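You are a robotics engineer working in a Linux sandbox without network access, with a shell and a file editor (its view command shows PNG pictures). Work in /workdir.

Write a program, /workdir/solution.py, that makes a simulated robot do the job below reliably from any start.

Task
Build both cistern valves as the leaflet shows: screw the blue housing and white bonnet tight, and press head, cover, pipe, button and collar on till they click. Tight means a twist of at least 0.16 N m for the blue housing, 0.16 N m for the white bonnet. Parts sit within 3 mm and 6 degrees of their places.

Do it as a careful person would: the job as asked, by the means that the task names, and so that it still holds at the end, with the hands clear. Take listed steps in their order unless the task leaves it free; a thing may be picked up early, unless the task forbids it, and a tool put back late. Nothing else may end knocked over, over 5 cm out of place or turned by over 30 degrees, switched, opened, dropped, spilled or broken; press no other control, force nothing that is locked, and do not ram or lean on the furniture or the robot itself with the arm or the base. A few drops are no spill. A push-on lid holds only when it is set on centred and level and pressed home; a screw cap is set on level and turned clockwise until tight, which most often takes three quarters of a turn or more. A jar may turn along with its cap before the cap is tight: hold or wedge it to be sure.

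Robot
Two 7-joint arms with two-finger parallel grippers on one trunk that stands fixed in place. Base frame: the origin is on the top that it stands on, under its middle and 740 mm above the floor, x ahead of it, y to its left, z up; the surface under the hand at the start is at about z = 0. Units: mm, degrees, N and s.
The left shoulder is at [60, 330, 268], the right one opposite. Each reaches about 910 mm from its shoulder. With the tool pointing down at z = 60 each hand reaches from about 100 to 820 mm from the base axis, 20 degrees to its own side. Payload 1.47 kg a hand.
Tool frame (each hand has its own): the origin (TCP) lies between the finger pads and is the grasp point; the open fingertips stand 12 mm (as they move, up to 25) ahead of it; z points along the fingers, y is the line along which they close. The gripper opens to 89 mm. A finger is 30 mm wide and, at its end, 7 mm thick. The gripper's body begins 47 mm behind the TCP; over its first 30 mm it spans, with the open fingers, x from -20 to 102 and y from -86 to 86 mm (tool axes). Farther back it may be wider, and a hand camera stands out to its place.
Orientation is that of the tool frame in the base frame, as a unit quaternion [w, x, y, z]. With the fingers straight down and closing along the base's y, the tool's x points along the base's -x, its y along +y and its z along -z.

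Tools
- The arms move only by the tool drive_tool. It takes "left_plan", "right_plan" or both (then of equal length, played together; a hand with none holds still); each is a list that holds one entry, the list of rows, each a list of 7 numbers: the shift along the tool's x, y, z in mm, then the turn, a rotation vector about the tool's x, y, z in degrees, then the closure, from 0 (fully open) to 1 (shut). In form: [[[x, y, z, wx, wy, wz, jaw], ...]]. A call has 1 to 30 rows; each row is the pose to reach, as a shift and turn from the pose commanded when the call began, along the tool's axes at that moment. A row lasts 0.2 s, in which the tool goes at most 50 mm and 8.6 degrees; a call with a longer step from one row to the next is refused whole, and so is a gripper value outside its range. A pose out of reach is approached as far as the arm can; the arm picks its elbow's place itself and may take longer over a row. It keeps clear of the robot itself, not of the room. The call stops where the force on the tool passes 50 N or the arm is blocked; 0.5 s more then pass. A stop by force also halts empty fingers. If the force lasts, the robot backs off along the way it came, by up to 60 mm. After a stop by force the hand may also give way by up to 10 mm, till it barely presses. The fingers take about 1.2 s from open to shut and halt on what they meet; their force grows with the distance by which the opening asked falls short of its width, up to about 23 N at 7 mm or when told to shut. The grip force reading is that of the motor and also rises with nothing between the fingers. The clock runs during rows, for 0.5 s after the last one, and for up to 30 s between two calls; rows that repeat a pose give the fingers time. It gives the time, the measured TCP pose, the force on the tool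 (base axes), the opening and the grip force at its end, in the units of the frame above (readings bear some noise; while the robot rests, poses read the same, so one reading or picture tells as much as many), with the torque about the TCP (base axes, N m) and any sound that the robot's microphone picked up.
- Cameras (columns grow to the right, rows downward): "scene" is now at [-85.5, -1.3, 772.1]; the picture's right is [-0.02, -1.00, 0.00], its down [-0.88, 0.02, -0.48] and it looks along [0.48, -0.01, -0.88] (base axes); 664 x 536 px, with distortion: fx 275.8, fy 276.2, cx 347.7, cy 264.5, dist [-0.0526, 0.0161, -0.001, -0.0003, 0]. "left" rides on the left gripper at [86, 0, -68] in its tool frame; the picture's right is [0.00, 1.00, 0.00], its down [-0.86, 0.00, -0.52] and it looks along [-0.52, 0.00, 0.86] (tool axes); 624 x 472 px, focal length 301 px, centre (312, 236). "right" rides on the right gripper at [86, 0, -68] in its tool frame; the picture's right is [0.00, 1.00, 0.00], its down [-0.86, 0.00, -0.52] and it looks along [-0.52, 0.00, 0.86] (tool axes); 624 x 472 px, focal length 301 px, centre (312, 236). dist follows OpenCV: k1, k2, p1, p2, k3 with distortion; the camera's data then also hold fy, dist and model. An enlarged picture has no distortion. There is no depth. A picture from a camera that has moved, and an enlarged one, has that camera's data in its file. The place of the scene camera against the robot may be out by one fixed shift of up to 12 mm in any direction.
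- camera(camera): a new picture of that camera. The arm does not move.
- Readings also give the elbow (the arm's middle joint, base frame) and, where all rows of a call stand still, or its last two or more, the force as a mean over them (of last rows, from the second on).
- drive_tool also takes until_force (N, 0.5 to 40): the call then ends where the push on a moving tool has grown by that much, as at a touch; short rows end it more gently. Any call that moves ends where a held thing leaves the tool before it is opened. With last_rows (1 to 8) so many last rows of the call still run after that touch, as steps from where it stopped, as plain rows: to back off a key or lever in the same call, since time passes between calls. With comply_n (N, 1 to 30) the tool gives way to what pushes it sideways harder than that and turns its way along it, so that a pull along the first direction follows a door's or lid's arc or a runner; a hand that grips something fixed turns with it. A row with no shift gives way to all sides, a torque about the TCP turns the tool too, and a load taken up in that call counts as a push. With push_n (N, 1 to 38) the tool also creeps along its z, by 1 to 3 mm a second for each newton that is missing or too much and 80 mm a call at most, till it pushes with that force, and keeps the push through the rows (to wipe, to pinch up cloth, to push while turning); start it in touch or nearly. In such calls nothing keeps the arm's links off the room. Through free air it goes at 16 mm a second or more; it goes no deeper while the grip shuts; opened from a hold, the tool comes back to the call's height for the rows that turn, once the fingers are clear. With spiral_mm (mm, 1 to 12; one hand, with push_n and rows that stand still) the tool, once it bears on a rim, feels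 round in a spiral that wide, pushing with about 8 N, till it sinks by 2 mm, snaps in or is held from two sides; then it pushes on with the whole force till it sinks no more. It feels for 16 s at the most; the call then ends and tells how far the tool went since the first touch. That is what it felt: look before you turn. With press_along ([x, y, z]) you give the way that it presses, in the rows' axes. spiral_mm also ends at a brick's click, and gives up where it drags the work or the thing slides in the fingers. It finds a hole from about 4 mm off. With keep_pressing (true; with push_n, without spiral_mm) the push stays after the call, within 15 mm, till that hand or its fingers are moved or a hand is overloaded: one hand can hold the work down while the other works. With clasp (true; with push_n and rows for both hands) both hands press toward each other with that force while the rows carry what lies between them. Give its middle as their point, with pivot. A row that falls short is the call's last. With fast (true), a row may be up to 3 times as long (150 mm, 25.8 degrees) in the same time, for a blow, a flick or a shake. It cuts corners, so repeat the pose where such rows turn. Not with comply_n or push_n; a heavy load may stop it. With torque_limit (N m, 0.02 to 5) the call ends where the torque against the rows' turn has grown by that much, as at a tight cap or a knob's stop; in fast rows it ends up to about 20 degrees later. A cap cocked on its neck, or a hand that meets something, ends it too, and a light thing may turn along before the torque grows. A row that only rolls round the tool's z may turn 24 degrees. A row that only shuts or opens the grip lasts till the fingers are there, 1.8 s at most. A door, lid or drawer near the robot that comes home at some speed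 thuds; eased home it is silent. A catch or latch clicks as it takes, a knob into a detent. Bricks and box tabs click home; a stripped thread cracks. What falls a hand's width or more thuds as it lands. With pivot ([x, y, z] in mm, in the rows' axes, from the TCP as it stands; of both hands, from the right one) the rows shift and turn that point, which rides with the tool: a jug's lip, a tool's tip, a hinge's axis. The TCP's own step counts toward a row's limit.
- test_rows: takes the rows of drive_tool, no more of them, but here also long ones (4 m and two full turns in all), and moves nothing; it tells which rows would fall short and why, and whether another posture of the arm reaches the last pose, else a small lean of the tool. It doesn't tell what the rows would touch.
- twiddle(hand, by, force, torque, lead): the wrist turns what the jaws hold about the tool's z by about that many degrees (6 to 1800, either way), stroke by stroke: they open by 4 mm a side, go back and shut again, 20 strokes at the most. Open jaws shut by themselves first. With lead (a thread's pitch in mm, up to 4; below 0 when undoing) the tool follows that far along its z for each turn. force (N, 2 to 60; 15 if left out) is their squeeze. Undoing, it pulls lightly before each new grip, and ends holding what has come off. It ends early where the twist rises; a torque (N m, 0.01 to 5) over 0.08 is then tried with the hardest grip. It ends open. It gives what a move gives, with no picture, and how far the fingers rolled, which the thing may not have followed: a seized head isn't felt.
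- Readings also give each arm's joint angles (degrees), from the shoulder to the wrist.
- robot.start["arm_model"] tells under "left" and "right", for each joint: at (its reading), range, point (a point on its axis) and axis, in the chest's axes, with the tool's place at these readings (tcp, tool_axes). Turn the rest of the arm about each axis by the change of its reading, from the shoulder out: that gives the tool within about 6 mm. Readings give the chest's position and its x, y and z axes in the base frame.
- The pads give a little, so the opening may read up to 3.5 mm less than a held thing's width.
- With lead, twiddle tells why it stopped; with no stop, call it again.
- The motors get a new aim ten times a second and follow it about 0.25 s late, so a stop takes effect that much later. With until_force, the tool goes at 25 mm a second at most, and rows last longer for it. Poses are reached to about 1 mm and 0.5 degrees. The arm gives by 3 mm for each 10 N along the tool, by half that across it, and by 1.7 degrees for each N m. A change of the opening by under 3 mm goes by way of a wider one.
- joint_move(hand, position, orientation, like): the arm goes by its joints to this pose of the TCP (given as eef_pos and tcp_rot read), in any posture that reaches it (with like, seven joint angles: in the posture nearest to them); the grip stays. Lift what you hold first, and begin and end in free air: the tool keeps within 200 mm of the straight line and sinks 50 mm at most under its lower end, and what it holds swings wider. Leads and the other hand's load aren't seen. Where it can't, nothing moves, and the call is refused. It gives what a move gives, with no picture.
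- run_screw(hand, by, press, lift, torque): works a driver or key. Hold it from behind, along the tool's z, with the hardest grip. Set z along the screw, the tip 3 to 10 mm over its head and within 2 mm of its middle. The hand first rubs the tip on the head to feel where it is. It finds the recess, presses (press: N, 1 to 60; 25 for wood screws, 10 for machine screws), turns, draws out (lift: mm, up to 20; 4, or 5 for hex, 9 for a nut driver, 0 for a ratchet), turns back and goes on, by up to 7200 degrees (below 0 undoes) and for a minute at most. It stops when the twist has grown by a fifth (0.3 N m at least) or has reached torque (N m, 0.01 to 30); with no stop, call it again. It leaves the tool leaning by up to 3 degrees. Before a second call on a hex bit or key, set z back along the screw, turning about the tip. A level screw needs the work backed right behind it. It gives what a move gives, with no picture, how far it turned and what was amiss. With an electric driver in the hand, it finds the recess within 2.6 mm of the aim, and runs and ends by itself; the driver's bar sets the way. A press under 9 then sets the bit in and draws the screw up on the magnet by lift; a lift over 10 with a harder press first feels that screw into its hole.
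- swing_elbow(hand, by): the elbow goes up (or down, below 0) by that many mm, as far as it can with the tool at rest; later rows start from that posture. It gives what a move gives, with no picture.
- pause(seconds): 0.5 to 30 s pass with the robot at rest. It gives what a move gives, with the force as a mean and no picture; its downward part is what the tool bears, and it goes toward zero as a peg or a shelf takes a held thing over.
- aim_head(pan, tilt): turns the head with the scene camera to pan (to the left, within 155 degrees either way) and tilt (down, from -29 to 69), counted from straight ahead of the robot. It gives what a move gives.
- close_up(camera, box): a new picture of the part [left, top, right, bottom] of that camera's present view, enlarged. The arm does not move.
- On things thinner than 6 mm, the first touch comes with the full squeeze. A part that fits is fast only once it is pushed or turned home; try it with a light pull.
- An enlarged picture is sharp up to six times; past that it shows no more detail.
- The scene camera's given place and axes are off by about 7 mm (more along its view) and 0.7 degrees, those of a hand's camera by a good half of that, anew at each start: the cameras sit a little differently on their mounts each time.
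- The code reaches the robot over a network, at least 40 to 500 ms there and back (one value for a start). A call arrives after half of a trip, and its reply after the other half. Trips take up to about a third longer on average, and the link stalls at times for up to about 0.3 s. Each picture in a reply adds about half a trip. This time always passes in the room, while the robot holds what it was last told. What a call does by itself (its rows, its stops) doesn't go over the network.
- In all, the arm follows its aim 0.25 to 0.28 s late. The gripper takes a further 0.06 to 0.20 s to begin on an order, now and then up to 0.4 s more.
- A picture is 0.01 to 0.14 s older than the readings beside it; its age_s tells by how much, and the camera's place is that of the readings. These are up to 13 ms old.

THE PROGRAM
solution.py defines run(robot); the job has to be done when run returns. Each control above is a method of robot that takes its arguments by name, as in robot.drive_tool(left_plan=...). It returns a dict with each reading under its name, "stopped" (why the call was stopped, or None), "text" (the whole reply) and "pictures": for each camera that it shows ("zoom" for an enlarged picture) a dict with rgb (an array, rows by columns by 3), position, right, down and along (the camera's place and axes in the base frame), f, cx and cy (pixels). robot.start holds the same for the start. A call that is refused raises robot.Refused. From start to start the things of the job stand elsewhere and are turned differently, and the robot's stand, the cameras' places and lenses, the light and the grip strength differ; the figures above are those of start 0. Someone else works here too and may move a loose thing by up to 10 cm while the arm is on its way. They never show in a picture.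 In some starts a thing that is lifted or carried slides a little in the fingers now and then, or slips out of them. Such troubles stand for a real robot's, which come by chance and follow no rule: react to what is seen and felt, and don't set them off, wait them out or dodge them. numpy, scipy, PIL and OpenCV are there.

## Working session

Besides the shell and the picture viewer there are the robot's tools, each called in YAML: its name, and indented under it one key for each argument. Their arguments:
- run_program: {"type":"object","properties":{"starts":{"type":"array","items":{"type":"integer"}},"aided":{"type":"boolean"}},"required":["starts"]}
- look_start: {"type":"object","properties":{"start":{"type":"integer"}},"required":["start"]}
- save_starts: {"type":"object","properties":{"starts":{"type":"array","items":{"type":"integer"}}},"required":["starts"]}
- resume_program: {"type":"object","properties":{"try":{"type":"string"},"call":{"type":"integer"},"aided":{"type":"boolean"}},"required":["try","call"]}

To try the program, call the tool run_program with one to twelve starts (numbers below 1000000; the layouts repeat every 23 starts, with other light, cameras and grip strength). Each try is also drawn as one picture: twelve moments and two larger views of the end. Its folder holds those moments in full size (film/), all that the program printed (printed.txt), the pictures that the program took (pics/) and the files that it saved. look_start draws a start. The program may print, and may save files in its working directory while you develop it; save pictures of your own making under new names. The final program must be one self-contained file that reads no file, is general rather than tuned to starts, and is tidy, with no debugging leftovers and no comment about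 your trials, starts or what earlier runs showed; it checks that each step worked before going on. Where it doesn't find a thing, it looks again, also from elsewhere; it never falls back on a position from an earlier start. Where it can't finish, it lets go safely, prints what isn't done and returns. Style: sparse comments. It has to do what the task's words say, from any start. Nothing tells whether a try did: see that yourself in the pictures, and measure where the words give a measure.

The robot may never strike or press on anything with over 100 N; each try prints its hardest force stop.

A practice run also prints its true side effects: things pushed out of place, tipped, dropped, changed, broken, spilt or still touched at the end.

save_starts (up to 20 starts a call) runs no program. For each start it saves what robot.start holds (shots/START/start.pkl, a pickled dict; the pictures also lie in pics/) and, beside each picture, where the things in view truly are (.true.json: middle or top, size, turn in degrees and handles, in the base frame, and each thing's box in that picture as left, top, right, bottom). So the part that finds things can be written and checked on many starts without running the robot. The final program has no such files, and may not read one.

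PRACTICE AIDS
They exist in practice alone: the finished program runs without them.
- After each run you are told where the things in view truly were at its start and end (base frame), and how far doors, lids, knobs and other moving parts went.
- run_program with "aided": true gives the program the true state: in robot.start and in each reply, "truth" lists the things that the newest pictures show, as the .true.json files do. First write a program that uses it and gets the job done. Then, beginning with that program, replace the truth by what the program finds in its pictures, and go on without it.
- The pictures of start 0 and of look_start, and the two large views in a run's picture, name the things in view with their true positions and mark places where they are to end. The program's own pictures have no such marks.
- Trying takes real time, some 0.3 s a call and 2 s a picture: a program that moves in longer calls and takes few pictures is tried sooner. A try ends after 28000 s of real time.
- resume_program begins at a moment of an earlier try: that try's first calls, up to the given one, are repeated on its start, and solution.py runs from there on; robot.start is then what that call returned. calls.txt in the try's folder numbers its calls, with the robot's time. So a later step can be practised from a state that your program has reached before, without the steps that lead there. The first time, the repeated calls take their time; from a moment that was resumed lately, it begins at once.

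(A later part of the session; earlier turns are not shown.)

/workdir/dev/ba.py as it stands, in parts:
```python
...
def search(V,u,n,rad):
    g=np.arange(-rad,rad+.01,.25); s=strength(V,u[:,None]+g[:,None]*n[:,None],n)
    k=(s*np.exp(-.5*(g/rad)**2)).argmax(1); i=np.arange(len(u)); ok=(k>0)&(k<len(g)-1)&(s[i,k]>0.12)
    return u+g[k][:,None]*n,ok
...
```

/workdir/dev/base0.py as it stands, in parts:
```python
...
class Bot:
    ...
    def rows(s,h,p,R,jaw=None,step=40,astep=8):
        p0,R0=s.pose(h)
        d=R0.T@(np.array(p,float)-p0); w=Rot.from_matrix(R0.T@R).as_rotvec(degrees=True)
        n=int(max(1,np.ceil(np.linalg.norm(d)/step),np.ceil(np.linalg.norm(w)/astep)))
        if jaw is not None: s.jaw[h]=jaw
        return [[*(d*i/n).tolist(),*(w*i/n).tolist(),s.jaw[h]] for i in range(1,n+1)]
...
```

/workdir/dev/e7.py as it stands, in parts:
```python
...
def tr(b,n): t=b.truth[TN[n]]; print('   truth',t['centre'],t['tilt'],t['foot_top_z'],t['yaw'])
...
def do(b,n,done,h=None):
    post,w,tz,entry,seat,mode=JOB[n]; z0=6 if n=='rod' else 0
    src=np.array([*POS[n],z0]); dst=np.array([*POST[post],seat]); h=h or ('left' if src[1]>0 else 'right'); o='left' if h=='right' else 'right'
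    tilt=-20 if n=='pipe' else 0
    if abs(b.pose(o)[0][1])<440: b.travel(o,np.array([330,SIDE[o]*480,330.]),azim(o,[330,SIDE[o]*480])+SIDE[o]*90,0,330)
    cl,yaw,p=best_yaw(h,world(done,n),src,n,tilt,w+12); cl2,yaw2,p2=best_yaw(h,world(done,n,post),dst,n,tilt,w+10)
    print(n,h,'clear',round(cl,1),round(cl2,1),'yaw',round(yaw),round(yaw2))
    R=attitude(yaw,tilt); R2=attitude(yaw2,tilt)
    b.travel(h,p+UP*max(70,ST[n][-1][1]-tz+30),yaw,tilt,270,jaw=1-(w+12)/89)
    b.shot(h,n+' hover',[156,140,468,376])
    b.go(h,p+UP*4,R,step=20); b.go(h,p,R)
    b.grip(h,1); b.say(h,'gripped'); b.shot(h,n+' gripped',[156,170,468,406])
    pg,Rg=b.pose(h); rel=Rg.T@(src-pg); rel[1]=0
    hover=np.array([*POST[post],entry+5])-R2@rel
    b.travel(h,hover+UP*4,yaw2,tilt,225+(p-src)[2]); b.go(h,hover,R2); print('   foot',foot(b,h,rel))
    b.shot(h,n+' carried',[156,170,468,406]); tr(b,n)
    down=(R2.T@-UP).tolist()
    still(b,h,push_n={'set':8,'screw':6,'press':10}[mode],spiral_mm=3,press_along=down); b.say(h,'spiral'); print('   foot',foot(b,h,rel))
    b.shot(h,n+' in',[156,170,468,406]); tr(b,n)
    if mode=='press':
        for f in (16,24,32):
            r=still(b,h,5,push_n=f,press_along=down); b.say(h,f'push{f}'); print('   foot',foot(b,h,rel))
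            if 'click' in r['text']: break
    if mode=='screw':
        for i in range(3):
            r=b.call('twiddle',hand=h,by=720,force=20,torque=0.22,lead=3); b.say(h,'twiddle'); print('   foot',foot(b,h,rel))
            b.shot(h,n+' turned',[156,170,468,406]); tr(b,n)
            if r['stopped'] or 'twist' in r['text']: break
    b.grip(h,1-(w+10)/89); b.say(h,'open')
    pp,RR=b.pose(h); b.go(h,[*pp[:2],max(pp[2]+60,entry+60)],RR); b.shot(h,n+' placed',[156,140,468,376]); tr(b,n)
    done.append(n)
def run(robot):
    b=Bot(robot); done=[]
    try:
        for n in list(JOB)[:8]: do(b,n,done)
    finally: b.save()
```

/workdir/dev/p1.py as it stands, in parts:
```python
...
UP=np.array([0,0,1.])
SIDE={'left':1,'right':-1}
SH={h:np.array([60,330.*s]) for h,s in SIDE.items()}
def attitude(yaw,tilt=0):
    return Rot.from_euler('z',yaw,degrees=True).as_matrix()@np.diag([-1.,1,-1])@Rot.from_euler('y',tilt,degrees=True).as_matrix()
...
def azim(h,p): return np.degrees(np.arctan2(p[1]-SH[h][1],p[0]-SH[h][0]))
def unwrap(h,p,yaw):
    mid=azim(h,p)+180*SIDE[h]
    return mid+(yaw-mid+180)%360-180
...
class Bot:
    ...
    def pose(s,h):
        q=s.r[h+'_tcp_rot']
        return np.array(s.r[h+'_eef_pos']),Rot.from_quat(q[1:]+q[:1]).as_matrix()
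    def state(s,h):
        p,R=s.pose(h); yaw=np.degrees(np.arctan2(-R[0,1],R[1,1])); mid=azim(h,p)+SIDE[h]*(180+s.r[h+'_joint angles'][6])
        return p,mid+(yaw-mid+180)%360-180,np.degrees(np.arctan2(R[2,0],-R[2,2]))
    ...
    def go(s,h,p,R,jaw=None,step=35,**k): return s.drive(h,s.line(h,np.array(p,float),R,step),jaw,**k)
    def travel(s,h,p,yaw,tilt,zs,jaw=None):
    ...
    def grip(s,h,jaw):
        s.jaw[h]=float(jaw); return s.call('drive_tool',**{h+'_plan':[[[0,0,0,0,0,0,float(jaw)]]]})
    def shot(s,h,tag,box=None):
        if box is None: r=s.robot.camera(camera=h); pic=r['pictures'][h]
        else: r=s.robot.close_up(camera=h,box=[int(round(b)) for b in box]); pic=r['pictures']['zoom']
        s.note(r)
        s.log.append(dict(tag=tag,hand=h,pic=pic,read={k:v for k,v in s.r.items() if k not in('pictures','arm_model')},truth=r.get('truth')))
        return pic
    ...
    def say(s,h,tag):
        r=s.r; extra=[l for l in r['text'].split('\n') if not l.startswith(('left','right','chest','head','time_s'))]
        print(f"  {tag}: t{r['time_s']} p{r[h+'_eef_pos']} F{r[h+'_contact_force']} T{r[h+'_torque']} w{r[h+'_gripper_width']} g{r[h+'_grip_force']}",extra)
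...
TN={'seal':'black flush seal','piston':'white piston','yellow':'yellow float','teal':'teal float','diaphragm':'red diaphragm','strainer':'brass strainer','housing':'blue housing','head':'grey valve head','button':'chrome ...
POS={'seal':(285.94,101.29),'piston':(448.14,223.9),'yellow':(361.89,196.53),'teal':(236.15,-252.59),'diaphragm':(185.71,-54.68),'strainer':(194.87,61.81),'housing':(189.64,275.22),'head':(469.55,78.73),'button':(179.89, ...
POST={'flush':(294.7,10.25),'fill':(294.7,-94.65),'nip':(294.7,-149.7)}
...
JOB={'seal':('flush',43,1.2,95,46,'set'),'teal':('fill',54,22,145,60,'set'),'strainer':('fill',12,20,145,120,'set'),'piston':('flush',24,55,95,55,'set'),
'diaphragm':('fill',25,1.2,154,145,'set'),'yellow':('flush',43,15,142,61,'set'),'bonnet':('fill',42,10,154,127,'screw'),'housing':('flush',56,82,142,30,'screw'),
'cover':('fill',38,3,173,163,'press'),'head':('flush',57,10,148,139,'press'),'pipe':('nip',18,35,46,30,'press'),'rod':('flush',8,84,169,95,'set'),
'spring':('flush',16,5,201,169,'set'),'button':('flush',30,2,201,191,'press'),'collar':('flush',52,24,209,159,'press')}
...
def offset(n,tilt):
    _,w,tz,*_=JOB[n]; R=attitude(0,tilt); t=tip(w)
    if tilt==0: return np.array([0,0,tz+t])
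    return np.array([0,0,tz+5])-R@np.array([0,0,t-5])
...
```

```bash
cd /workdir; python3 - <<'E'
import json,pickle,numpy as np
out=[]
for i in range(20):
    T={}
    for c in ('scene','left','right'):
        for x in json.load(open(f'shots/{i}/pics/000_{c}.true.json'))['things']: T[x['name']]=x
    s=pickle.load(open(f'shots/{i}/start.pkl','rb'))
    am=s['arm_model']
    print(i,len(T),am['left']['point'][0],s['left_eef_pos'],s['right_eef_pos'],s['head pan, tilt'],s['left_joint angles'][0],s['right_joint angles'][0],'leaf',T['leaflet']['centre'][:2],T['leaflet']['yaw'], 'rod',T['orange push rod']['centre'][:2],T['orange push rod']['yaw'])
    for n,x in T.items():
        p=np.array(x['centre'][:2]); dl=np.linalg.norm(p-[60,330]); dr=np.linalg.norm(p-[60,-330]); d0=np.linalg.norm(p)
        if n!='leaflet' and (min(dl,dr)<190 or d0<190 or min(dl,dr)>540): out.append((round(min(dl,dr)),round(d0),i,n.split()[-1],p.tolist()))
for o in sorted(out): print(o)
pickle.dump(out,open('dev/awk.pkl','wb'))
E
```

```text
0 16 [60.0, 330.0, 0.0] [367.9, 134.0, 349.8] [346.5, -182.5, 364.3] [-1.0, 61.5] 52.8 62.3 leaf [668.0, -140.0] -97.0 rod [420.0, -122.0] -90.0
1 15 [60.0, 330.0, 0.0] [302.9, 430.1, 398.8] [390.2, 34.4, 306.6] [31.0, 63.2] -44.8 43.6 leaf [675.0, 247.0] -86.0 rod [420.0, 128.0] -90.0
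2 16 [60.0, 330.0, 0.0] [376.7, 107.3, 379.1] [389.1, -250.6, 339.6] [12.4, 65.0] 38.7 74.0 leaf [654.0, -55.0] -87.0 rod [420.0, -72.0] -90.0
3 15 [60.0, 330.0, 0.0] [344.7, 408.0, 342.7] [462.8, -10.4, 337.7] [17.6, 68.5] -48.8 26.7 leaf [570.0, 52.0] -92.0 rod [320.0, 28.0] -90.0
4 16 [60.0, 330.0, 0.0] [404.9, 224.7, 306.9] [377.4, -104.3, 313.4] [4.6, 65.4] 82.4 47.4 leaf [692.0, -55.0] -102.0 rod [420.0, -72.0] -90.0
5 16 [60.0, 330.0, 0.0] [354.6, 165.8, 328.7] [365.6, -140.1, 404.1] [14.0, 62.8] 44.6 57.8 leaf [685.0, 73.0] -91.0 rod [420.0, -72.0] -90.0Traceback (most recent call last):
  File "<stdin>", line 9, in <module>
KeyError: 'leaflet'
```

```bash
cd /workdir; python3 - <<'E'
import json,pickle,numpy as np
out=[];TT={}
for i in range(20):
    T={}
    for c in ('scene','left','right'):
        for x in json.load(open(f'shots/{i}/pics/000_{c}.true.json'))['things']: T[x['name']]=x
    s=pickle.load(open(f'shots/{i}/start.pkl','rb')); TT[i]=T
    lf=T.get('leaflet',dict(centre=[0,0],yaw=0))
    print(i,len(T),s['left_eef_pos'],s['right_eef_pos'],s['left_tcp_rot'],s['left_joint angles'],s['right_joint angles'],'leaf',lf['centre'][:2],lf['yaw'],T['orange push rod']['yaw'])
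    for n,x in T.items():
        p=np.array(x['centre'][:2]); dl=np.linalg.norm(p-[60,330]); dr=np.linalg.norm(p-[60,-330]); d0=np.linalg.norm(p)
        if n!='leaflet' and (min(dl,dr)<175 or d0<170 or min(dl,dr)>540): out.append((round(min(dl,dr)),round(d0),i,n.split()[-1],p.tolist()))
print(*sorted(out),sep='; ')
pickle.dump(out,open('dev/awk.pkl','wb')); pickle.dump(TT,open('dev/truth.pkl','wb'))
E
```

```text
0 16 [367.9, 134.0, 349.8] [346.5, -182.5, 364.3] [0.0, 0.0, 1.0, 0.0] [52.8, -22.9, -16.1, 118.5, -6.3, 83.7, -141.4] [62.3, -33.7, -24.3, 121.7, -13.2, 89.6, -138.2] leaf [668.0, -140.0] -97.0 -90.0
1 15 [302.9, 430.1, 398.8] [390.2, 34.4, 306.6] [0.0, 0.0, 1.0, 0.0] [-44.8, -40.7, 12.9, 122.2, 8.5, 97.8, 146.2] [43.6, 2.4, 4.3, 101.2, -0.2, 76.4, -132.0] leaf [675.0, 247.0] -86.0 -90.0
2 16 [376.7, 107.3, 379.1] [389.1, -250.6, 339.6] [0.0, 0.0, 1.0, 0.0] [38.7, -16.9, -2.9, 109.4, -0.8, 87.4, -144.1] [74.0, -41.0, -41.3, 122.9, -25.7, 90.2, -139.6] leaf [654.0, -55.0] -87.0 -90.0
3 15 [344.7, 408.0, 342.7] [462.8, -10.4, 337.7] [0.0, 0.0, 1.0, 0.0] [-48.8, -39.7, 22.5, 129.3, 14.2, 88.3, 148.4] [26.7, 7.3, 12.9, 90.3, -1.6, 82.6, -140.4] leaf [570.0, 52.0] -92.0 -90.0
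4 16 [404.9, 224.7, 306.9] [377.4, -104.3, 313.4] [0.001, 0.0, 1.0, 0.0] [82.4, -40.0, -48.0, 124.8, -28.7, 85.1, -135.3] [47.4, -17.7, -10.3, 120.6, -3.2, 76.8, -141.6] leaf [692.0, -55.0] -102.0 -90.0
5 16 [354.6, 165.8, 328.7] [365.6, -140.1, 404.1] [0.0, 0.0, 1.0, 0.0] [44.6, -28.3, -11.9, 126.4, -5.7, 81.4, -145.1] [57.8, -22.5, -19.4, 108.6, -7.3, 92.7, -140.6] leaf [685.0, 73.0] -91.0 -90.0
6 15 [361.6, 150.3, 397.1] [348.0, -179.4, 410.8] [0.0, 0.0, 1.0, 0.0] [60.2, -25.2, -21.5, 111.3, -9.0, 92.3, -139.8] [65.2, -31.1, -25.0, 112.0, -12.7, 96.5, -138.0] leaf [0, 0] 0 -90.0
7 16 [526.6, 87.8, 368.0] [362.1, -288.4, 389.2] [0.001, 0.001, 1.0, 0.0] [3.5, 11.6, 28.0, 81.0, -5.4, 88.6, -148.9] [75.2, -48.3, -37.6, 117.4, -27.8, 102.7, -138.5] leaf [697.0, -48.0] -95.0 -90.0
8 16 [380.0, 94.8, 387.5] [440.3, -223.0, 390.7] [0.0, 0.0, 1.0, 0.0] [37.8, -14.6, -1.2, 105.9, -0.3, 88.7, -143.4] [91.8, -32.8, -53.5, 104.1, -25.9, 96.2, -139.8] leaf [629.0, -98.0] -92.0 -90.0
9 16 [374.2, 272.5, 405.3] [382.5, -84.0, 317.0] [0.0, 0.0, 1.0, 0.0] [75.7, -42.9, -38.1, 112.7, -25.5, 102.2, -139.9] [44.2, -14.4, -6.0, 117.2, -1.5, 77.1, -141.3] leaf [629.0, 123.0] -89.0 -90.0
10 15 [376.5, 107.6, 368.7] [340.2, -193.7, 407.7] [0.0, 0.0, 1.0, 0.0] [49.6, -17.6, -11.9, 111.4, -3.6, 85.9, -141.5] [65.2, -34.3, -25.0, 114.3, -13.9, 97.2, -137.7] leaf [0, 0] 0 -90.0
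11 16 [379.6, 96.9, 410.9] [351.5, -172.5, 362.8] [0.0, 0.0, 1.0, 0.0] [37.6, -13.9, -1.2, 101.4, -0.3, 92.5, -143.6] [63.2, -31.8, -24.7, 120.8, -12.8, 88.6, -137.9] leaf [647.0, -81.0] -79.0 -90.0
12 15 [301.2, 250.5, 389.9] [384.7, -73.2, 401.2] [0.0, 0.0, 1.0, 0.0] [73.2, -51.8, -27.8, 123.5, -22.1, 103.7, -130.4] [39.8, -10.8, -1.2, 100.0, -0.3, 90.8, -141.3] leaf [0, 0] 0 -90.0
13 16 [219.1, 697.6, 303.3] [462.8, -5.0, 323.5] [0.0, 0.0, 1.0, 0.0] [-81.6, -15.7, 13.2, 120.3, 3.7, 75.0, 110.2] [27.4, 7.8, 12.5, 92.1, -1.7, 80.3, -139.8] leaf [651.0, 126.0] -82.0 -90.0
14 16 [365.1, 141.3, 316.7] [389.3, -249.8, 330.6] [0.0, 0.0, 1.0, 0.0] [40.6, -23.6, -7.2, 125.2, -3.0, 78.3, -145.4] [74.1, -41.3, -41.9, 124.3, -26.1, 89.0, -139.3] leaf [612.0, 62.0] -106.0 -90.0
15 15 [383.5, 444.6, 375.2] [319.3, 25.6, 377.2] [0.0, 0.0, 1.0, 0.0] [-45.3, -27.2, 18.9, 116.9, 8.5, 89.0, 151.5] [47.1, -6.8, 6.2, 99.8, 0.7, 86.9, -126.7] leaf [605.0, 71.0] -108.0 -90.0
16 16 [381.2, 90.1, 376.1] [350.6, -174.6, 335.9] [0.0, 0.0, 1.0, 0.0] [49.1, -14.6, -10.4, 107.5, -2.6, 86.8, -140.8] [61.7, -32.7, -24.6, 125.9, -13.1, 84.5, -138.1] leaf [668.0, 23.0] -92.0 -90.0
17 16 [378.3, 266.5, 305.5] [374.3, -115.4, 304.1] [0.0, 0.0, 1.0, 0.0] [78.9, -50.8, -45.1, 129.8, -33.3, 90.9, -134.1] [57.0, -20.4, -19.2, 123.6, -6.8, 75.8, -139.4] leaf [682.0, -80.0] -77.0 -90.0
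18 16 [423.8, 185.4, 310.7] [369.9, -128.7, 383.3] [0.001, 0.001, 1.0, 0.0] [61.6, -21.2, -33.6, 120.5, -11.9, 77.6, -147.6] [58.4, -21.5, -19.7, 111.3, -7.1, 89.1, -139.9] leaf [683.0, 48.0] -87.0 -90.0
19 15 [390.4, 30.2, 307.2] [348.3, -304.7, 374.9] [0.0, 0.0, 1.0, 0.0] [37.3, -6.5, 4.6, 111.0, 0.5, 75.5, -138.3] [66.6, -49.6, -34.6, 122.4, -26.1, 100.5, -142.5] leaf [664.0, -120.0] -84.0 -90.0
(109, 252, 14, 'bonnet', [104.0, -230.0]); (120, 348, 5, 'seal', [176.0, 300.0]); (120, 417, 13, 'float', [169.0, 381.0]); (121, 256, 19, 'bonnet', [121.0, -226.0]); (123, 330, 13, 'spring', [173.0, 281.0]); (123, 400, 17, 'float', [180.0, 357.0]); (125, 374, 4, 'cover', [185.0, -325.0]); (126, 424, 11, 'float', [172.0, -387.0]); (130, 342, 9, 'spring', [183.0, 289.0]); (131, 305, 1, 'head', [168.0, 255.0]); (132, 219, 15, 'seal', [88.0, 201.0]); (134, 220, 8, 'float', [91.0, -200.0]); (135, 295, 9, 'diaphragm', [165.0, 245.0]); (135, 353, 12, 'float', [191.0, -297.0]); (136, 209, 12, 'float', [76.0, 195.0]); (140, 328, 8, 'housing', [187.0, 270.0]); (141, 334, 0, 'housing', [190.0, 275.0]); (144, 388, 12, 'seal', [204.0, 330.0]); (146, 260, 7, 'piston', [148.0, 214.0]); (146, 288, 6, 'spring', [169.0, -233.0]); (146, 323, 11, 'button', [189.0, 262.0]); (146, 379, 14, 'head', [206.0, 318.0]); (149, 218, 3, 'head', [108.0, 189.0]); (150, 427, 15, 'piston', [203.0, 376.0]); (152, 228, 2, 'collar', [123.0, 192.0]); (158, 428, 9, 'piston', [213.0, 371.0]); (162, 369, 16, 'cover', [219.0, -297.0]); (163, 354, 6, 'float', [215.0, 281.0]); (165, 208, 6, 'head', [114.0, 174.0]); (165, 231, 17, 'cover', [139.0, -185.0]); (167, 171, 3, 'housing', [8.0, 171.0]); (171, 377, 3, 'float', [228.0, 300.0]); (174, 295, 11, 'bonnet', [196.0, -221.0]); (186, 153, 2, 'float', [53.0, -144.0]); (197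, 138, 3, 'float', [25.0, -136.0]); (208, 139, 4, 'seal', [67.0, 122.0]); (214, 147, 15, 'bonnet', [88.0, -118.0]); (214, 157, 15, 'cover', [101.0, 120.0]); (224, 153, 17, 'head', [105.0, 111.0]); (236, 103, 14, 'collar', [-5.0, 103.0]); (260, 128, 1, 'diaphragm', [104.0, -74.0]); (270, 114, 3, 'pipe', [96.0, -62.0]); (272, 124, 10, 'housing', [107.0, -62.0]); (275, 147, 18, 'head', [132.0, 65.0]); (297, 135, 15, 'strainer', [129.0, -41.0]); (311, 164, 12, 'pipe', [160.0, -36.0]); (312, 167, 13, 'pipe', [163.0, 36.0]); (320, 139, 4, 'piston', [138.0, 20.0]); (324, 138, 5, 'cover', [137.0, 15.0]); (339, 138, 19, 'seal', [138.0, 0.0]); (541, 643, 2, 'button', [594.0, 246.0]); (543, 517, 7, 'pipe', [516.0, -36.0]); (543, 518, 16, 'diaphragm', [517.0, -37.0]); (550, 514, 2, 'pipe', [514.0, -20.0]); (575, 531, 18, 'button', [531.0, 1.0])
```

```bash
cd /workdir/dev; cat > e8.py <<'E'
import re
def test(b,h,p,yaw,tilt,zs=270):
    p0,y0,t0=b.state(h); R0=b.pose(h)[1]; yaw=unwrap(h,p,yaw)
    pol=lambda p,z,y,t: np.array([np.linalg.norm(p[:2]-SH[h]),azim(h,p),z,y,t])
    K=[pol(p0,p0[2],y0,t0),pol(p,zs,yaw,tilt),pol(p,p[2],yaw,tilt)]; rows=[]
    for a,c,n in zip(K,K[1:],(6,4)):
        for i in range(1,n+1):
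            r,az,z,y,t=a+(c-a)*i/n; q=np.array([*(SH[h]+r*np.array([np.cos(np.radians(az)),np.sin(np.radians(az))])),z])
            rows.append([*(R0.T@(q-p0)).tolist(),*Rot.from_matrix(R0.T@attitude(y,t)).as_rotvec(degrees=True).tolist(),0.4])
    r=b.robot.test_rows(**{h+'_plan':[rows]})
    return r
def run(robot):
    b=Bot(robot); seen=set(); t0=time.time()
    def park(h,az,r,z=330): 
        p=np.array([*(SH[h]+r*np.array([np.cos(np.radians(az)),np.sin(np.radians(az))])),z]); b.travel(h,p,az+SIDE[h]*120,0,330)
    def row(h,xy,z,opts):
        s=''
        for rel,tilt in opts:
            p=np.array([*xy,z],float); yaw=azim(h,p)+SIDE[h]*rel
            r=test(b,h,p,yaw,tilt); t=r['text']
            if 'every row' in t: s+='   ok '
            else:
                s+=' %2s%-3s'%(re.search(r'row (\d+)',t).group(1),re.search(r': ([a-z ]*)',t.split('(')[1]).group(1).replace('arm near the ','')[:3])
                k=re.sub(r'[\d.,]+','',t)[-110:]
                if k not in seen: seen.add(k); print('      #',t,[x for x in r if x not in('text',)][:5])
        return s
    park('right',-60,420); park('left',0,350)
    opts=[(60,0),(120,0),(180,0),(270,0),(180,15),(180,-15),(180,30),(180,-30),(150,25),(150,-25)]
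    print('own',opts)
    for az in (0,-80):
      for rad in (110,140,170,200,230):
        print(az,rad,row('left',SH['left']+rad*np.array([np.cos(np.radians(az)),np.sin(np.radians(az))]),25,opts))
    print(time.time()-t0)
    opts=[(60,0),(120,0),(180,0),(240,0),(300,0)]
    park('right',45,400)
    for paz in (60,100):
      park('left',paz,450); print('far',paz,b.r['left_joint angles'])
      for xy in [(104,230),(176,300),(169,381),(180,357),(88,201),(76,195),(8,171),(25,136),(-5,103),(213,371),(96,62)]:
        print(xy,row('right',xy,25,opts))
    print(time.time()-t0)
E
cat p1.py e8.py > ../solution.py
```

```text
(no output)
```

run_program:
  starts: [0]
  aided: true

```text
start 0: the program ran to its end; ended at 40 s after 216 calls; force stops 0; side effects: none; picture: runs/012_start0/film.png
truly, at the start (base frame, mm): black flush seal middle [287.0, 101.0, 5.0], turned -165.0 degrees; white piston middle [448.0, 224.0, 44.0], turned 44.0 degrees; yellow float middle [362.0, 196.0, 15.0], turned 129.0 degrees; orange push rod middle [420.0, -122.0, 59.0], turned -90.0 degrees; button spring middle [388.0, 100.0, 11.0], turned 39.0 degrees; teal float middle [237.0, -253.0, 23.0], turned -106.0 degrees; brass strainer middle [195.0, 62.0, 17.0], turned -61.0 degrees; red diaphragm middle [186.0, -55.0, 5.0], turned 80.0 degrees; blue housing middle [190.0, 275.0, 59.0], turned 133.0 degrees; grey valve head middle [470.0, 79.0, 15.0], turned -44.0 degrees; chrome push button middle [180.0, 152.0, 9.0], turned 107.0 degrees; button collar middle [397.0, 336.0, 21.0], turned 152.0 degrees; white bonnet middle [464.0, -300.0, 23.0], turned 153.0 degrees; green cover middle [371.0, -44.0, 9.0], turned 176.0 degrees; purple refill pipe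 middle [484.0, -124.0, 30.0], turned 32.0 degrees; leaflet middle [668.0, -140.0, 133.0], turned -97.0 degrees
truly, at the end (base frame, mm): black flush seal middle [287.0, 101.0, 5.0], turned -165.0 degrees; white piston middle [448.0, 224.0, 44.0], turned 44.0 degrees; yellow float middle [362.0, 196.0, 15.0], turned 129.0 degrees; orange push rod middle [420.0, -122.0, 59.0], turned -90.0 degrees; button spring middle [388.0, 100.0, 11.0], turned 39.0 degrees; teal float middle [237.0, -253.0, 23.0], turned -106.0 degrees; brass strainer middle [195.0, 62.0, 17.0], turned -61.0 degrees; red diaphragm middle [186.0, -55.0, 5.0], turned 80.0 degrees; blue housing middle [190.0, 275.0, 59.0], turned 133.0 degrees; grey valve head middle [470.0, 79.0, 15.0], turned -44.0 degrees; chrome push button middle [180.0, 152.0, 9.0], turned 107.0 degrees; button collar middle [397.0, 336.0, 21.0], turned 152.0 degrees; white bonnet middle [464.0, -300.0, 23.0], turned 153.0 degrees; green cover middle [371.0, -44.0, 9.0], turned 176.0 degrees; purple refill pipe middle [484.0, -124.0, 30.0], turned 32.0 degrees; leaflet middle [668.0, -140.0, 133.0], turned -97.0 degrees
t hand would fall short', 'truth', 'pictures']
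-80 170  10joi 10joi 10joi 10joi  8joi   ok   7joi   ok   8the   ok 
-80 200    ok    ok    ok    ok   9joi   ok   7the   ok   8the 10the
-80 230    ok    ok    ok    ok  10joi   ok   8joi   ok   9joi 10the
42.47151851654053
far 60 [-4.2, -9.0, -51.3, 105.9, -7.4, 80.0, -54.0]
      # right hand would fall short: row 6, 7, 8, 9, 10 (row 6: the arm would meet the other arm; short by 65.0 mm and 15.0 degrees; no clear posture reaches the last pose from here) ['stopped', 'right hand would fall short', 'truth', 'pictures']
(104, 230)   6the  5the  5the  5the  6the
(176, 300)   6the  6the  6the  7the  8the
      # right hand would fall short: row 6, 7, 8, 9, 10 (row 6: the arm is stretched; short by 78.0 mm and 14.0 degrees; no clear posture reaches the last pose from here) ['stopped', 'right hand would fall short', 'truth', 'pictures']
(169, 381)   6the  6the  6the  6the  6the
(180, 357)   6the  6the  6the  6the  6the
(88, 201)   6the  5the  6the  5the  6the
(76, 195)   6the  5the  6the  5the  6the
      # right hand would fall short: row 5, 6, 7, 8, 9, 10 (row 5: the arm would meet the other arm; short by 43.0 mm and 11.0 degrees; another posture of the arm reaches the last pose) ['stopped', 'right hand would fall short', 'truth', 'pictures']
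(8, 171)   5the  4the  5the  5the  5the
(25, 136)   5the  6the  5the   ok   5the
(-5, 103)    ok  10the  5the   ok  10the
      # right hand would fall short: row 6, 7, 8 (row 6: the arm is stretched; short by 73.0 mm and 5.0 degrees; another posture of the arm reaches the last pose) ['stopped', 'right hand would fall short', 'truth', 'pictures']
(213, 371)   6the  6the  6the  6the  6the
(96, 62)  10the   ok    ok    ok    ok 
far 100 [-24.4, -17.9, -66.0, 106.2, -16.0, 81.5, -46.9]
(104, 230)   5the  5the  5the  5the  6the
(176, 300)   5the  6the  6the  6the  6the
(169, 381)   6the  6the  6the  6the  6the
(180, 357)   6the  6the  6the  6the  6the
(88, 201)   5the  5the  5the  5the  6the
(76, 195)   5the  5the  5the  5the  5the
(8, 171)   5the  4the  5the  5the  5the
(25, 136)   5the  5the  5the  6the  5the
(-5, 103)    ok  10the  5the   ok  10the
      # right hand would fall short: row 6, 7, 8, 10 (row 6: the arm is stretched; short by 73.0 mm and 12.0 degrees; another posture of the arm reaches the last pose) ['stopped', 'right hand would fall short', 'truth', 'pictures']
(213, 371)   6the  6the  6the  6the  6the
(96, 62)  10the   ok    ok    ok    ok 
101.91071152687073
```

```bash
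cd /workdir; cut -c1-330 $(ls -d runs/* | tail -1)/printed.txt
```

```text
own [(60, 0), (120, 0), (180, 0), (270, 0), (180, 15), (180, -15), (180, 30), (180, -30), (150, 25), (150, -25)]
      # left hand would fall short: row 6, 7, 8, 9, 10 (row 6: the arm would meet the robot's body; short by 10.0 mm and 2.0 degrees; no clear posture reaches the last pose from here) ['stopped', 'left hand would fall short', 'truth', 'pictures']
      # left hand would fall short: row 7, 8, 9, 10 (row 7: the arm would meet the robot's body; short by 17.0 mm and 0.0 degrees; no clear posture reaches the last pose from here; it does with the tool turned by [0.0, 15.0, 0.0] degrees about the base axes) ['stopped', 'left hand would fall short', 'truth', 'pictures']
      # left hand would fall short: row 6, 7, 8, 9, 10 (row 6: joint 2 at its end (1 is at the shoulder); short by 14.0 mm and 4.0 degrees; no clear posture reaches the last pose from here) ['stopped', 'left hand would fall short', 'truth', 'pictures']
      # left hand would fall short: row 9, 10 (row 9: the arm would meet the robot's body; short by 13.0 mm and 0.0 degrees; no clear posture reaches the last pose from here; it does with the tool turned by [-24.0, 14.0, 13.0] degrees about the base axes) ['stopped', 'left hand would fall short', 'truth', 'pictures']
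0 110   6the  6the  7the  6the  7the   ok   6joi   ok   6the  9the
      # left hand would fall short: row 9, 10 (row 9: joint 2, 4 at its end (1 is at the shoulder); short by 11.0 mm and 0.0 degrees; another posture of the arm reaches the last pose) ['stopped', 'left hand would fall short', 'truth', 'pictures']
      # left hand would fall short: row 7, 8, 9, 10 (row 7: the arm would meet the robot's body; short by 20.0 mm and 0.0 degrees; no clear posture reaches the last pose from here; it does with the tool turned by [-10.0, 11.0, -3.0] degrees about the base axes) ['stopped', 'left hand would fall short', 'truth', 'pictures']
0 140   7the  9joi  9joi  7the  7the   ok   7joi   ok   7the   ok 
      # left hand would fall short: row 8, 9, 10 (row 8: joint 2, 4 at its end (1 is at the shoulder); short by 43.0 mm and 0.0 degrees; no clear posture reaches the last pose from here; it does with the tool turned by [-14.0, -4.0, -5.0] degrees about the base axes) ['stopped', 'left hand would fall short', 'truth', 'pictures']
0 170  10joi 10joi 10joi 10joi  8joi   ok   7joi   ok   8joi   ok 
0 200    ok    ok    ok    ok   9joi   ok   7the   ok   8joi   ok 
0 230    ok    ok    ok    ok  10joi   ok   8joi   ok   9joi   ok 
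      # left hand would fall short: row 7, 8, 9, 10 (row 7: the arm would meet the robot's body; short by 48.0 mm and 0.0 degrees; no clear posture reaches the last pose from here; it does with the tool turned by [17.0, 24.0, -5.0] degrees about the base axes) ['stopped', 'left hand would fall short', 'truth', 'pictures']
      # left hand would fall short: row 10 (row 10: the arm would meet the robot's body; short by 11.0 mm and 0.0 degrees; another posture of the arm reaches the last pose) ['stopped', 'left hand would fall short', 'truth', 'pictures']
-80 110   6the  6the  7the  6the  7the 10the  6the   ok   7the   ok 
-80 140   7the  9joi  9joi  7the  7the   ok   7joi   ok   7the   ok 
      # left hand would fall short: row 8, 9, 10 (row 8: joint 2, 4 at its end (1 is at the shoulder); short by 7.0 mm and 0.0 degrees; no clear posture reaches the last pose from here; it does with the tool turned by [2.0, -14.0, 4.0] degrees about the base axes) ['stopped', 'left hand would fall short', 'truth', 'pictures']
-80 170  10joi 10joi 10joi 10joi  8joi   ok   7joi   ok   8the   ok 
-80 200    ok    ok    ok    ok   9joi   ok   7the   ok   8the 10the
-80 230    ok    ok    ok    ok  10joi   ok   8joi   ok   9joi 10the
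42.47151851654053
far 60 [-4.2, -9.0, -51.3, 105.9, -7.4, 80.0, -54.0]
      # right hand would fall short: row 6, 7, 8, 9, 10 (row 6: the arm would meet the other arm; short by 65.0 mm and 15.0 degrees; no clear posture reaches the last pose from here) ['stopped', 'right hand would fall short', 'truth', 'pictures']
(104, 230)   6the  5the  5the  5the  6the
(176, 300)   6the  6the  6the  7the  8the
      # right hand would fall short: row 6, 7, 8, 9, 10 (row 6: the arm is stretched; short by 78.0 mm and 14.0 degrees; no clear posture reaches the last pose from here) ['stopped', 'right hand would fall short', 'truth', 'pictures']
(169, 381)   6the  6the  6the  6the  6the
(180, 357)   6the  6the  6the  6the  6the
(88, 201)   6the  5the  6the  5the  6the
(76, 195)   6the  5the  6the  5the  6the
      # right hand would fall short: row 5, 6, 7, 8, 9, 10 (row 5: the arm would meet the other arm; short by 43.0 mm and 11.0 degrees; another posture of the arm reaches the last pose) ['stopped', 'right hand would fall short', 'truth', 'pictures']
(8, 171)   5the  4the  5the  5the  5the
(25, 136)   5the  6the  5the   ok   5the
(-5, 103)    ok  10the  5the   ok  10the
      # right hand would fall short: row 6, 7, 8 (row 6: the arm is stretched; short by 73.0 mm and 5.0 degrees; another posture of the arm reaches the last pose) ['stopped', 'right hand would fall short', 'truth', 'pictures']
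(213, 371)   6the  6the  6the  6the  6the
(96, 62)  10the   ok    ok    ok    ok 
far 100 [-24.4, -17.9, -66.0, 106.2, -16.0, 81.5, -46.9]
(104, 230)   5the  5the  5the  5the  6the
(176, 300)   5the  6the  6the  6the  6the
(169, 381)   6the  6the  6the  6the  6the
(180, 357)   6the  6the  6the  6the  6the
(88, 201)   5the  5the  5the  5the  6the
(76, 195)   5the  5the  5the  5the  5the
(8, 171)   5the  4the  5the  5the  5the
(25, 136)   5the  5the  5the  6the  5the
(-5, 103)    ok  10the  5the   ok  10the
      # right hand would fall short: row 6, 7, 8, 10 (row 6: the arm is stretched; short by 73.0 mm and 12.0 degrees; another posture of the arm reaches the last pose) ['stopped', 'right hand would fall short', 'truth', 'pictures']
(213, 371)   6the  6the  6the  6the  6the
(96, 62)  10the   ok    ok    ok    ok 
101.91071152687073
```

```bash
cd /workdir/dev; grep -n "" ../runs/011_start0/calls.txt | sed -n 84,100p | cut -d: -f2 | tr '\n' ';'; python3 - <<'E'
s=open('e7.py').read()
s=s.replace("""    tilt=-20 if n=='pipe' else 0
""","""    tilt=-20 if n in('pipe','housing') else 0
""")
s=s.replace("""    R=attitude(yaw,tilt); R2""","""    if n=='housing': yaw=azim(h,src)+180; p=src+Rot.from_euler('z',yaw,degrees=True).apply(offset(n,tilt))
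    R=attitude(yaw,tilt); R2""")
s=s.replace("""    b.go(h,p+UP*4,R,step=20)""","""    c=np.array(b.truth[TN[n]]['centre'][:2])
    if np.linalg.norm(c-src[:2])>3: print('MOVED'); POS[n]=tuple(c); return do(b,n,done,h)
    b.go(h,p+UP*4,R,step=20)""")
s=s.replace("""    if mode=='screw':
""","""    if mode=='screw':
        if tilt:
            b.grip(h,1-(w+16)/89); pp,RR=b.pose(h); b.go(h,pp+UP*60,RR); b.shot(h,n+' left',[156,140,468,376]); tr(b,n)
            q=np.array([*POST[post],b.truth[TN[n]]['foot_top_z'][0]])+offset(n,0); b.travel(h,q,azim(h,q)+SIDE[h]*90,0,260); rel=np.array([0,0,offset(n,0)[2]])
""")
s=s.replace("""    b=Bot(robot); done=[]""","""    b=Bot(robot); done=list(JOB)[:6]""").replace("list(JOB)[:8]","list(JOB)[6:]")
s=s.replace("""    b.grip(h,1-(w+10)/89); b.say(h,'open')""","""    b.grip(h,1-(w+10)/89)""")
open('e9.py','w').write(s)
E
cat p1.py e9.py > ../solution.py
```

```text
84 168.0 s drive_tool;85 168.8 s drive_tool;86 168.9 s close_up;87 181.6 s drive_tool;88 181.7 s close_up;89 183.2 s drive_tool;90 184.4 s drive_tool;91 184.5 s close_up;92 188.8 s drive_tool;93 191.8 s drive_tool;94 191.8 s close_up;95 193.5 s drive_tool;96 194.3 s drive_tool;97 195.9 s drive_tool;98 196.0 s close_up;99 199.8 s drive_tool;100 200.6 s drive_tool;
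```

resume_program:
  try: "011_start0"
  call: 91
  aided: true

```text
start 0: the program ran to its end; ended at 624 s after 163 calls; force stops 0; side effects: none; picture: runs/013_start0/film.png
truly, at the start (base frame, mm): black flush seal middle [287.0, 101.0, 5.0], turned -165.0 degrees; white piston middle [448.0, 224.0, 44.0], turned 44.0 degrees; yellow float middle [362.0, 196.0, 15.0], turned 129.0 degrees; orange push rod middle [420.0, -122.0, 59.0], turned -90.0 degrees; button spring middle [388.0, 100.0, 11.0], turned 39.0 degrees; teal float middle [237.0, -253.0, 23.0], turned -106.0 degrees; brass strainer middle [195.0, 62.0, 17.0], turned -61.0 degrees; red diaphragm middle [186.0, -55.0, 5.0], turned 80.0 degrees; blue housing middle [190.0, 275.0, 59.0], turned 133.0 degrees; grey valve head middle [470.0, 79.0, 15.0], turned -44.0 degrees; chrome push button middle [180.0, 152.0, 9.0], turned 107.0 degrees; button collar middle [397.0, 336.0, 21.0], turned 152.0 degrees; white bonnet middle [464.0, -300.0, 23.0], turned 153.0 degrees; green cover middle [371.0, -44.0, 9.0], turned 176.0 degrees; purple refill pipe middle [484.0, -124.0, 30.0], turned 32.0 degrees; leaflet middle [668.0, -140.0, 133.0], turned -97.0 degrees
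truly, at the end (base frame, mm): black flush seal middle [295.0, 10.0, 51.0], turned -42.0 degrees; white piston middle [294.0, 10.0, 99.0], turned 9.0 degrees; yellow float middle [295.0, 10.0, 76.0], turned 101.0 degrees; orange push rod middle [294.0, 10.0, 149.0], turned -118.0 degrees; button spring middle [296.0, 9.0, 181.0], turned -3.0 degrees; teal float middle [295.0, -95.0, 83.0], turned -87.0 degrees; blue housing middle [295.0, 10.0, 89.0], turned 46.0 degrees; grey valve head middle [295.0, 10.0, 155.0], turned -70.0 degrees; chrome push button middle [296.0, 10.0, 202.0], turned 108.0 degrees; button collar middle [295.0, 10.0, 181.0], turned 106.0 degrees; white bonnet middle [295.0, -95.0, 156.0], turned -174.0 degrees; green cover middle [295.0, -95.0, 178.0], turned 139.0 degrees; purple refill pipe middle [295.0, -150.0, 60.0], turned -130.0 degrees; leaflet middle [668.0, -140.0, 133.0], turned -97.0 degrees

spring left clear 15.0 58.5 yaw 70 31
  gripped: t545.0 p[387.5, 100.4, 30.4] F[0.1, 0.6, 0.1] T[0.02, 0.0, 0.02] w15.7 g23.3 []
   foot [294.2  11.1 206.9]
   truth [294.0, 11.0, 218.0] 1 [207.0, 229.0] -3.0
  spiral: t568.6 p[292.7, 9.0, 200.6] F[2.8, -0.9, 6.0] T[-0.01, -0.06, 0.0] w15.7 g23.0 ['the left tool went since the first touch: [-2.2, -1.1, -0.2]']
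   foot [292.9   8.9 170.2]
   truth [293.0, 9.0, 181.0] 0 [170.0, 192.0] -3.0
   truth [293.0, 9.0, 181.0] 0 [170.0, 192.0] -3.0
button left clear 44.2 56.2 yaw 29 31
  gripped: t578.1 p[180.5, 152.3, 26.5] F[-1.3, 0.0, 1.0] T[-0.01, 0.01, 0.0] w28.9 g22.5 []
   foot [294.3  10.4 205.6]
   truth [294.0, 10.0, 215.0] 1 [205.0, 224.0] 109.0
  spiral: t589.8 p[297.8, 9.9, 219.2] F[-3.2, 1.2, 1.5] T[0.04, 0.14, 0.01] w28.9 g22.8 ['the left tool went since the first touch: [1.9, 0.5, -0.7]', 'heard: snap', 'stopped in row 1 (left hand): it sank and bears again, or is held from two sides; the commanded pose is now the measured one']
   foot [297.1   9.8 192.7]
   truth [297.0, 10.0, 202.0] 1 [192.0, 211.0] 109.0
  push16: t591.5 p[298.1, 8.8, 218.7] F[-6.7, 6.1, 16.1] T[0.3, 0.28, 0.02] w28.9 g23.3 []
   foot [297.4   8.7 192.2]
  push24: t593.1 p[298.7, 9.1, 215.6] F[-6.9, 6.3, 18.7] T[0.3, 0.22, -0.01] w29.3 g22.6 []
   foot [298.1   9.  189.1]
  push32: t594.7 p[299.1, 9.3, 200.7] F[-5.3, 7.5, 20.3] T[0.23, 0.18, 0.0] w28.9 g23.2 []
   foot [298.6   9.1 174.2]
   truth [295.0, 10.0, 202.0] 1 [192.0, 211.0] 108.0
collar left clear 99 45.6 yaw 86 31
  gripped: t606.1 p[396.8, 336.2, 46.3] F[-0.6, 0.1, 0.1] T[-0.02, 0.05, -0.01] w51.7 g22.5 []
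   foot [295.1  10.5 214.1]
   truth [296.0, 11.0, 235.0] 1 [214.0, 256.0] 102.0
  spiral: t616.0 p[295.1, 10.0, 206.4] F[0.9, 0.2, 0.8] T[-0.03, -0.06, 0.01] w50.6 g21.4 ['the left tool went since the first touch: [-0.8, -0.1, -0.8]', 'heard: snap', 'stopped in row 1 (left hand): it sank and bears again, or is held from two sides; the commanded pose is now the measured one']
   foot [294.9   9.8 160.1]
   truth [295.0, 10.0, 181.0] 0 [160.0, 202.0] 102.0
  push16: t617.7 p[295.3, 9.7, 202.3] F[-3.1, 6.9, 13.4] T[0.13, 0.05, -0.13] w50.4 g20.9 []
   foot [295.2   9.4 156. ]
  push24: t619.3 p[295.6, 9.9, 192.2] F[-5.6, 9.3, 18.7] T[0.09, 0.06, -0.1] w49.8 g19.6 []
   foot [295.6   9.5 145.9]
  push32: t621.0 p[295.4, 10.0, 182.7] F[-8.1, 14.7, 33.4] T[0.33, 0.21, -0.09] w50.4 g20.8 []
   foot [295.3   9.7 136.4]
   truth [295.0, 10.0, 181.0] 0 [160.0, 202.0] 106.0
```

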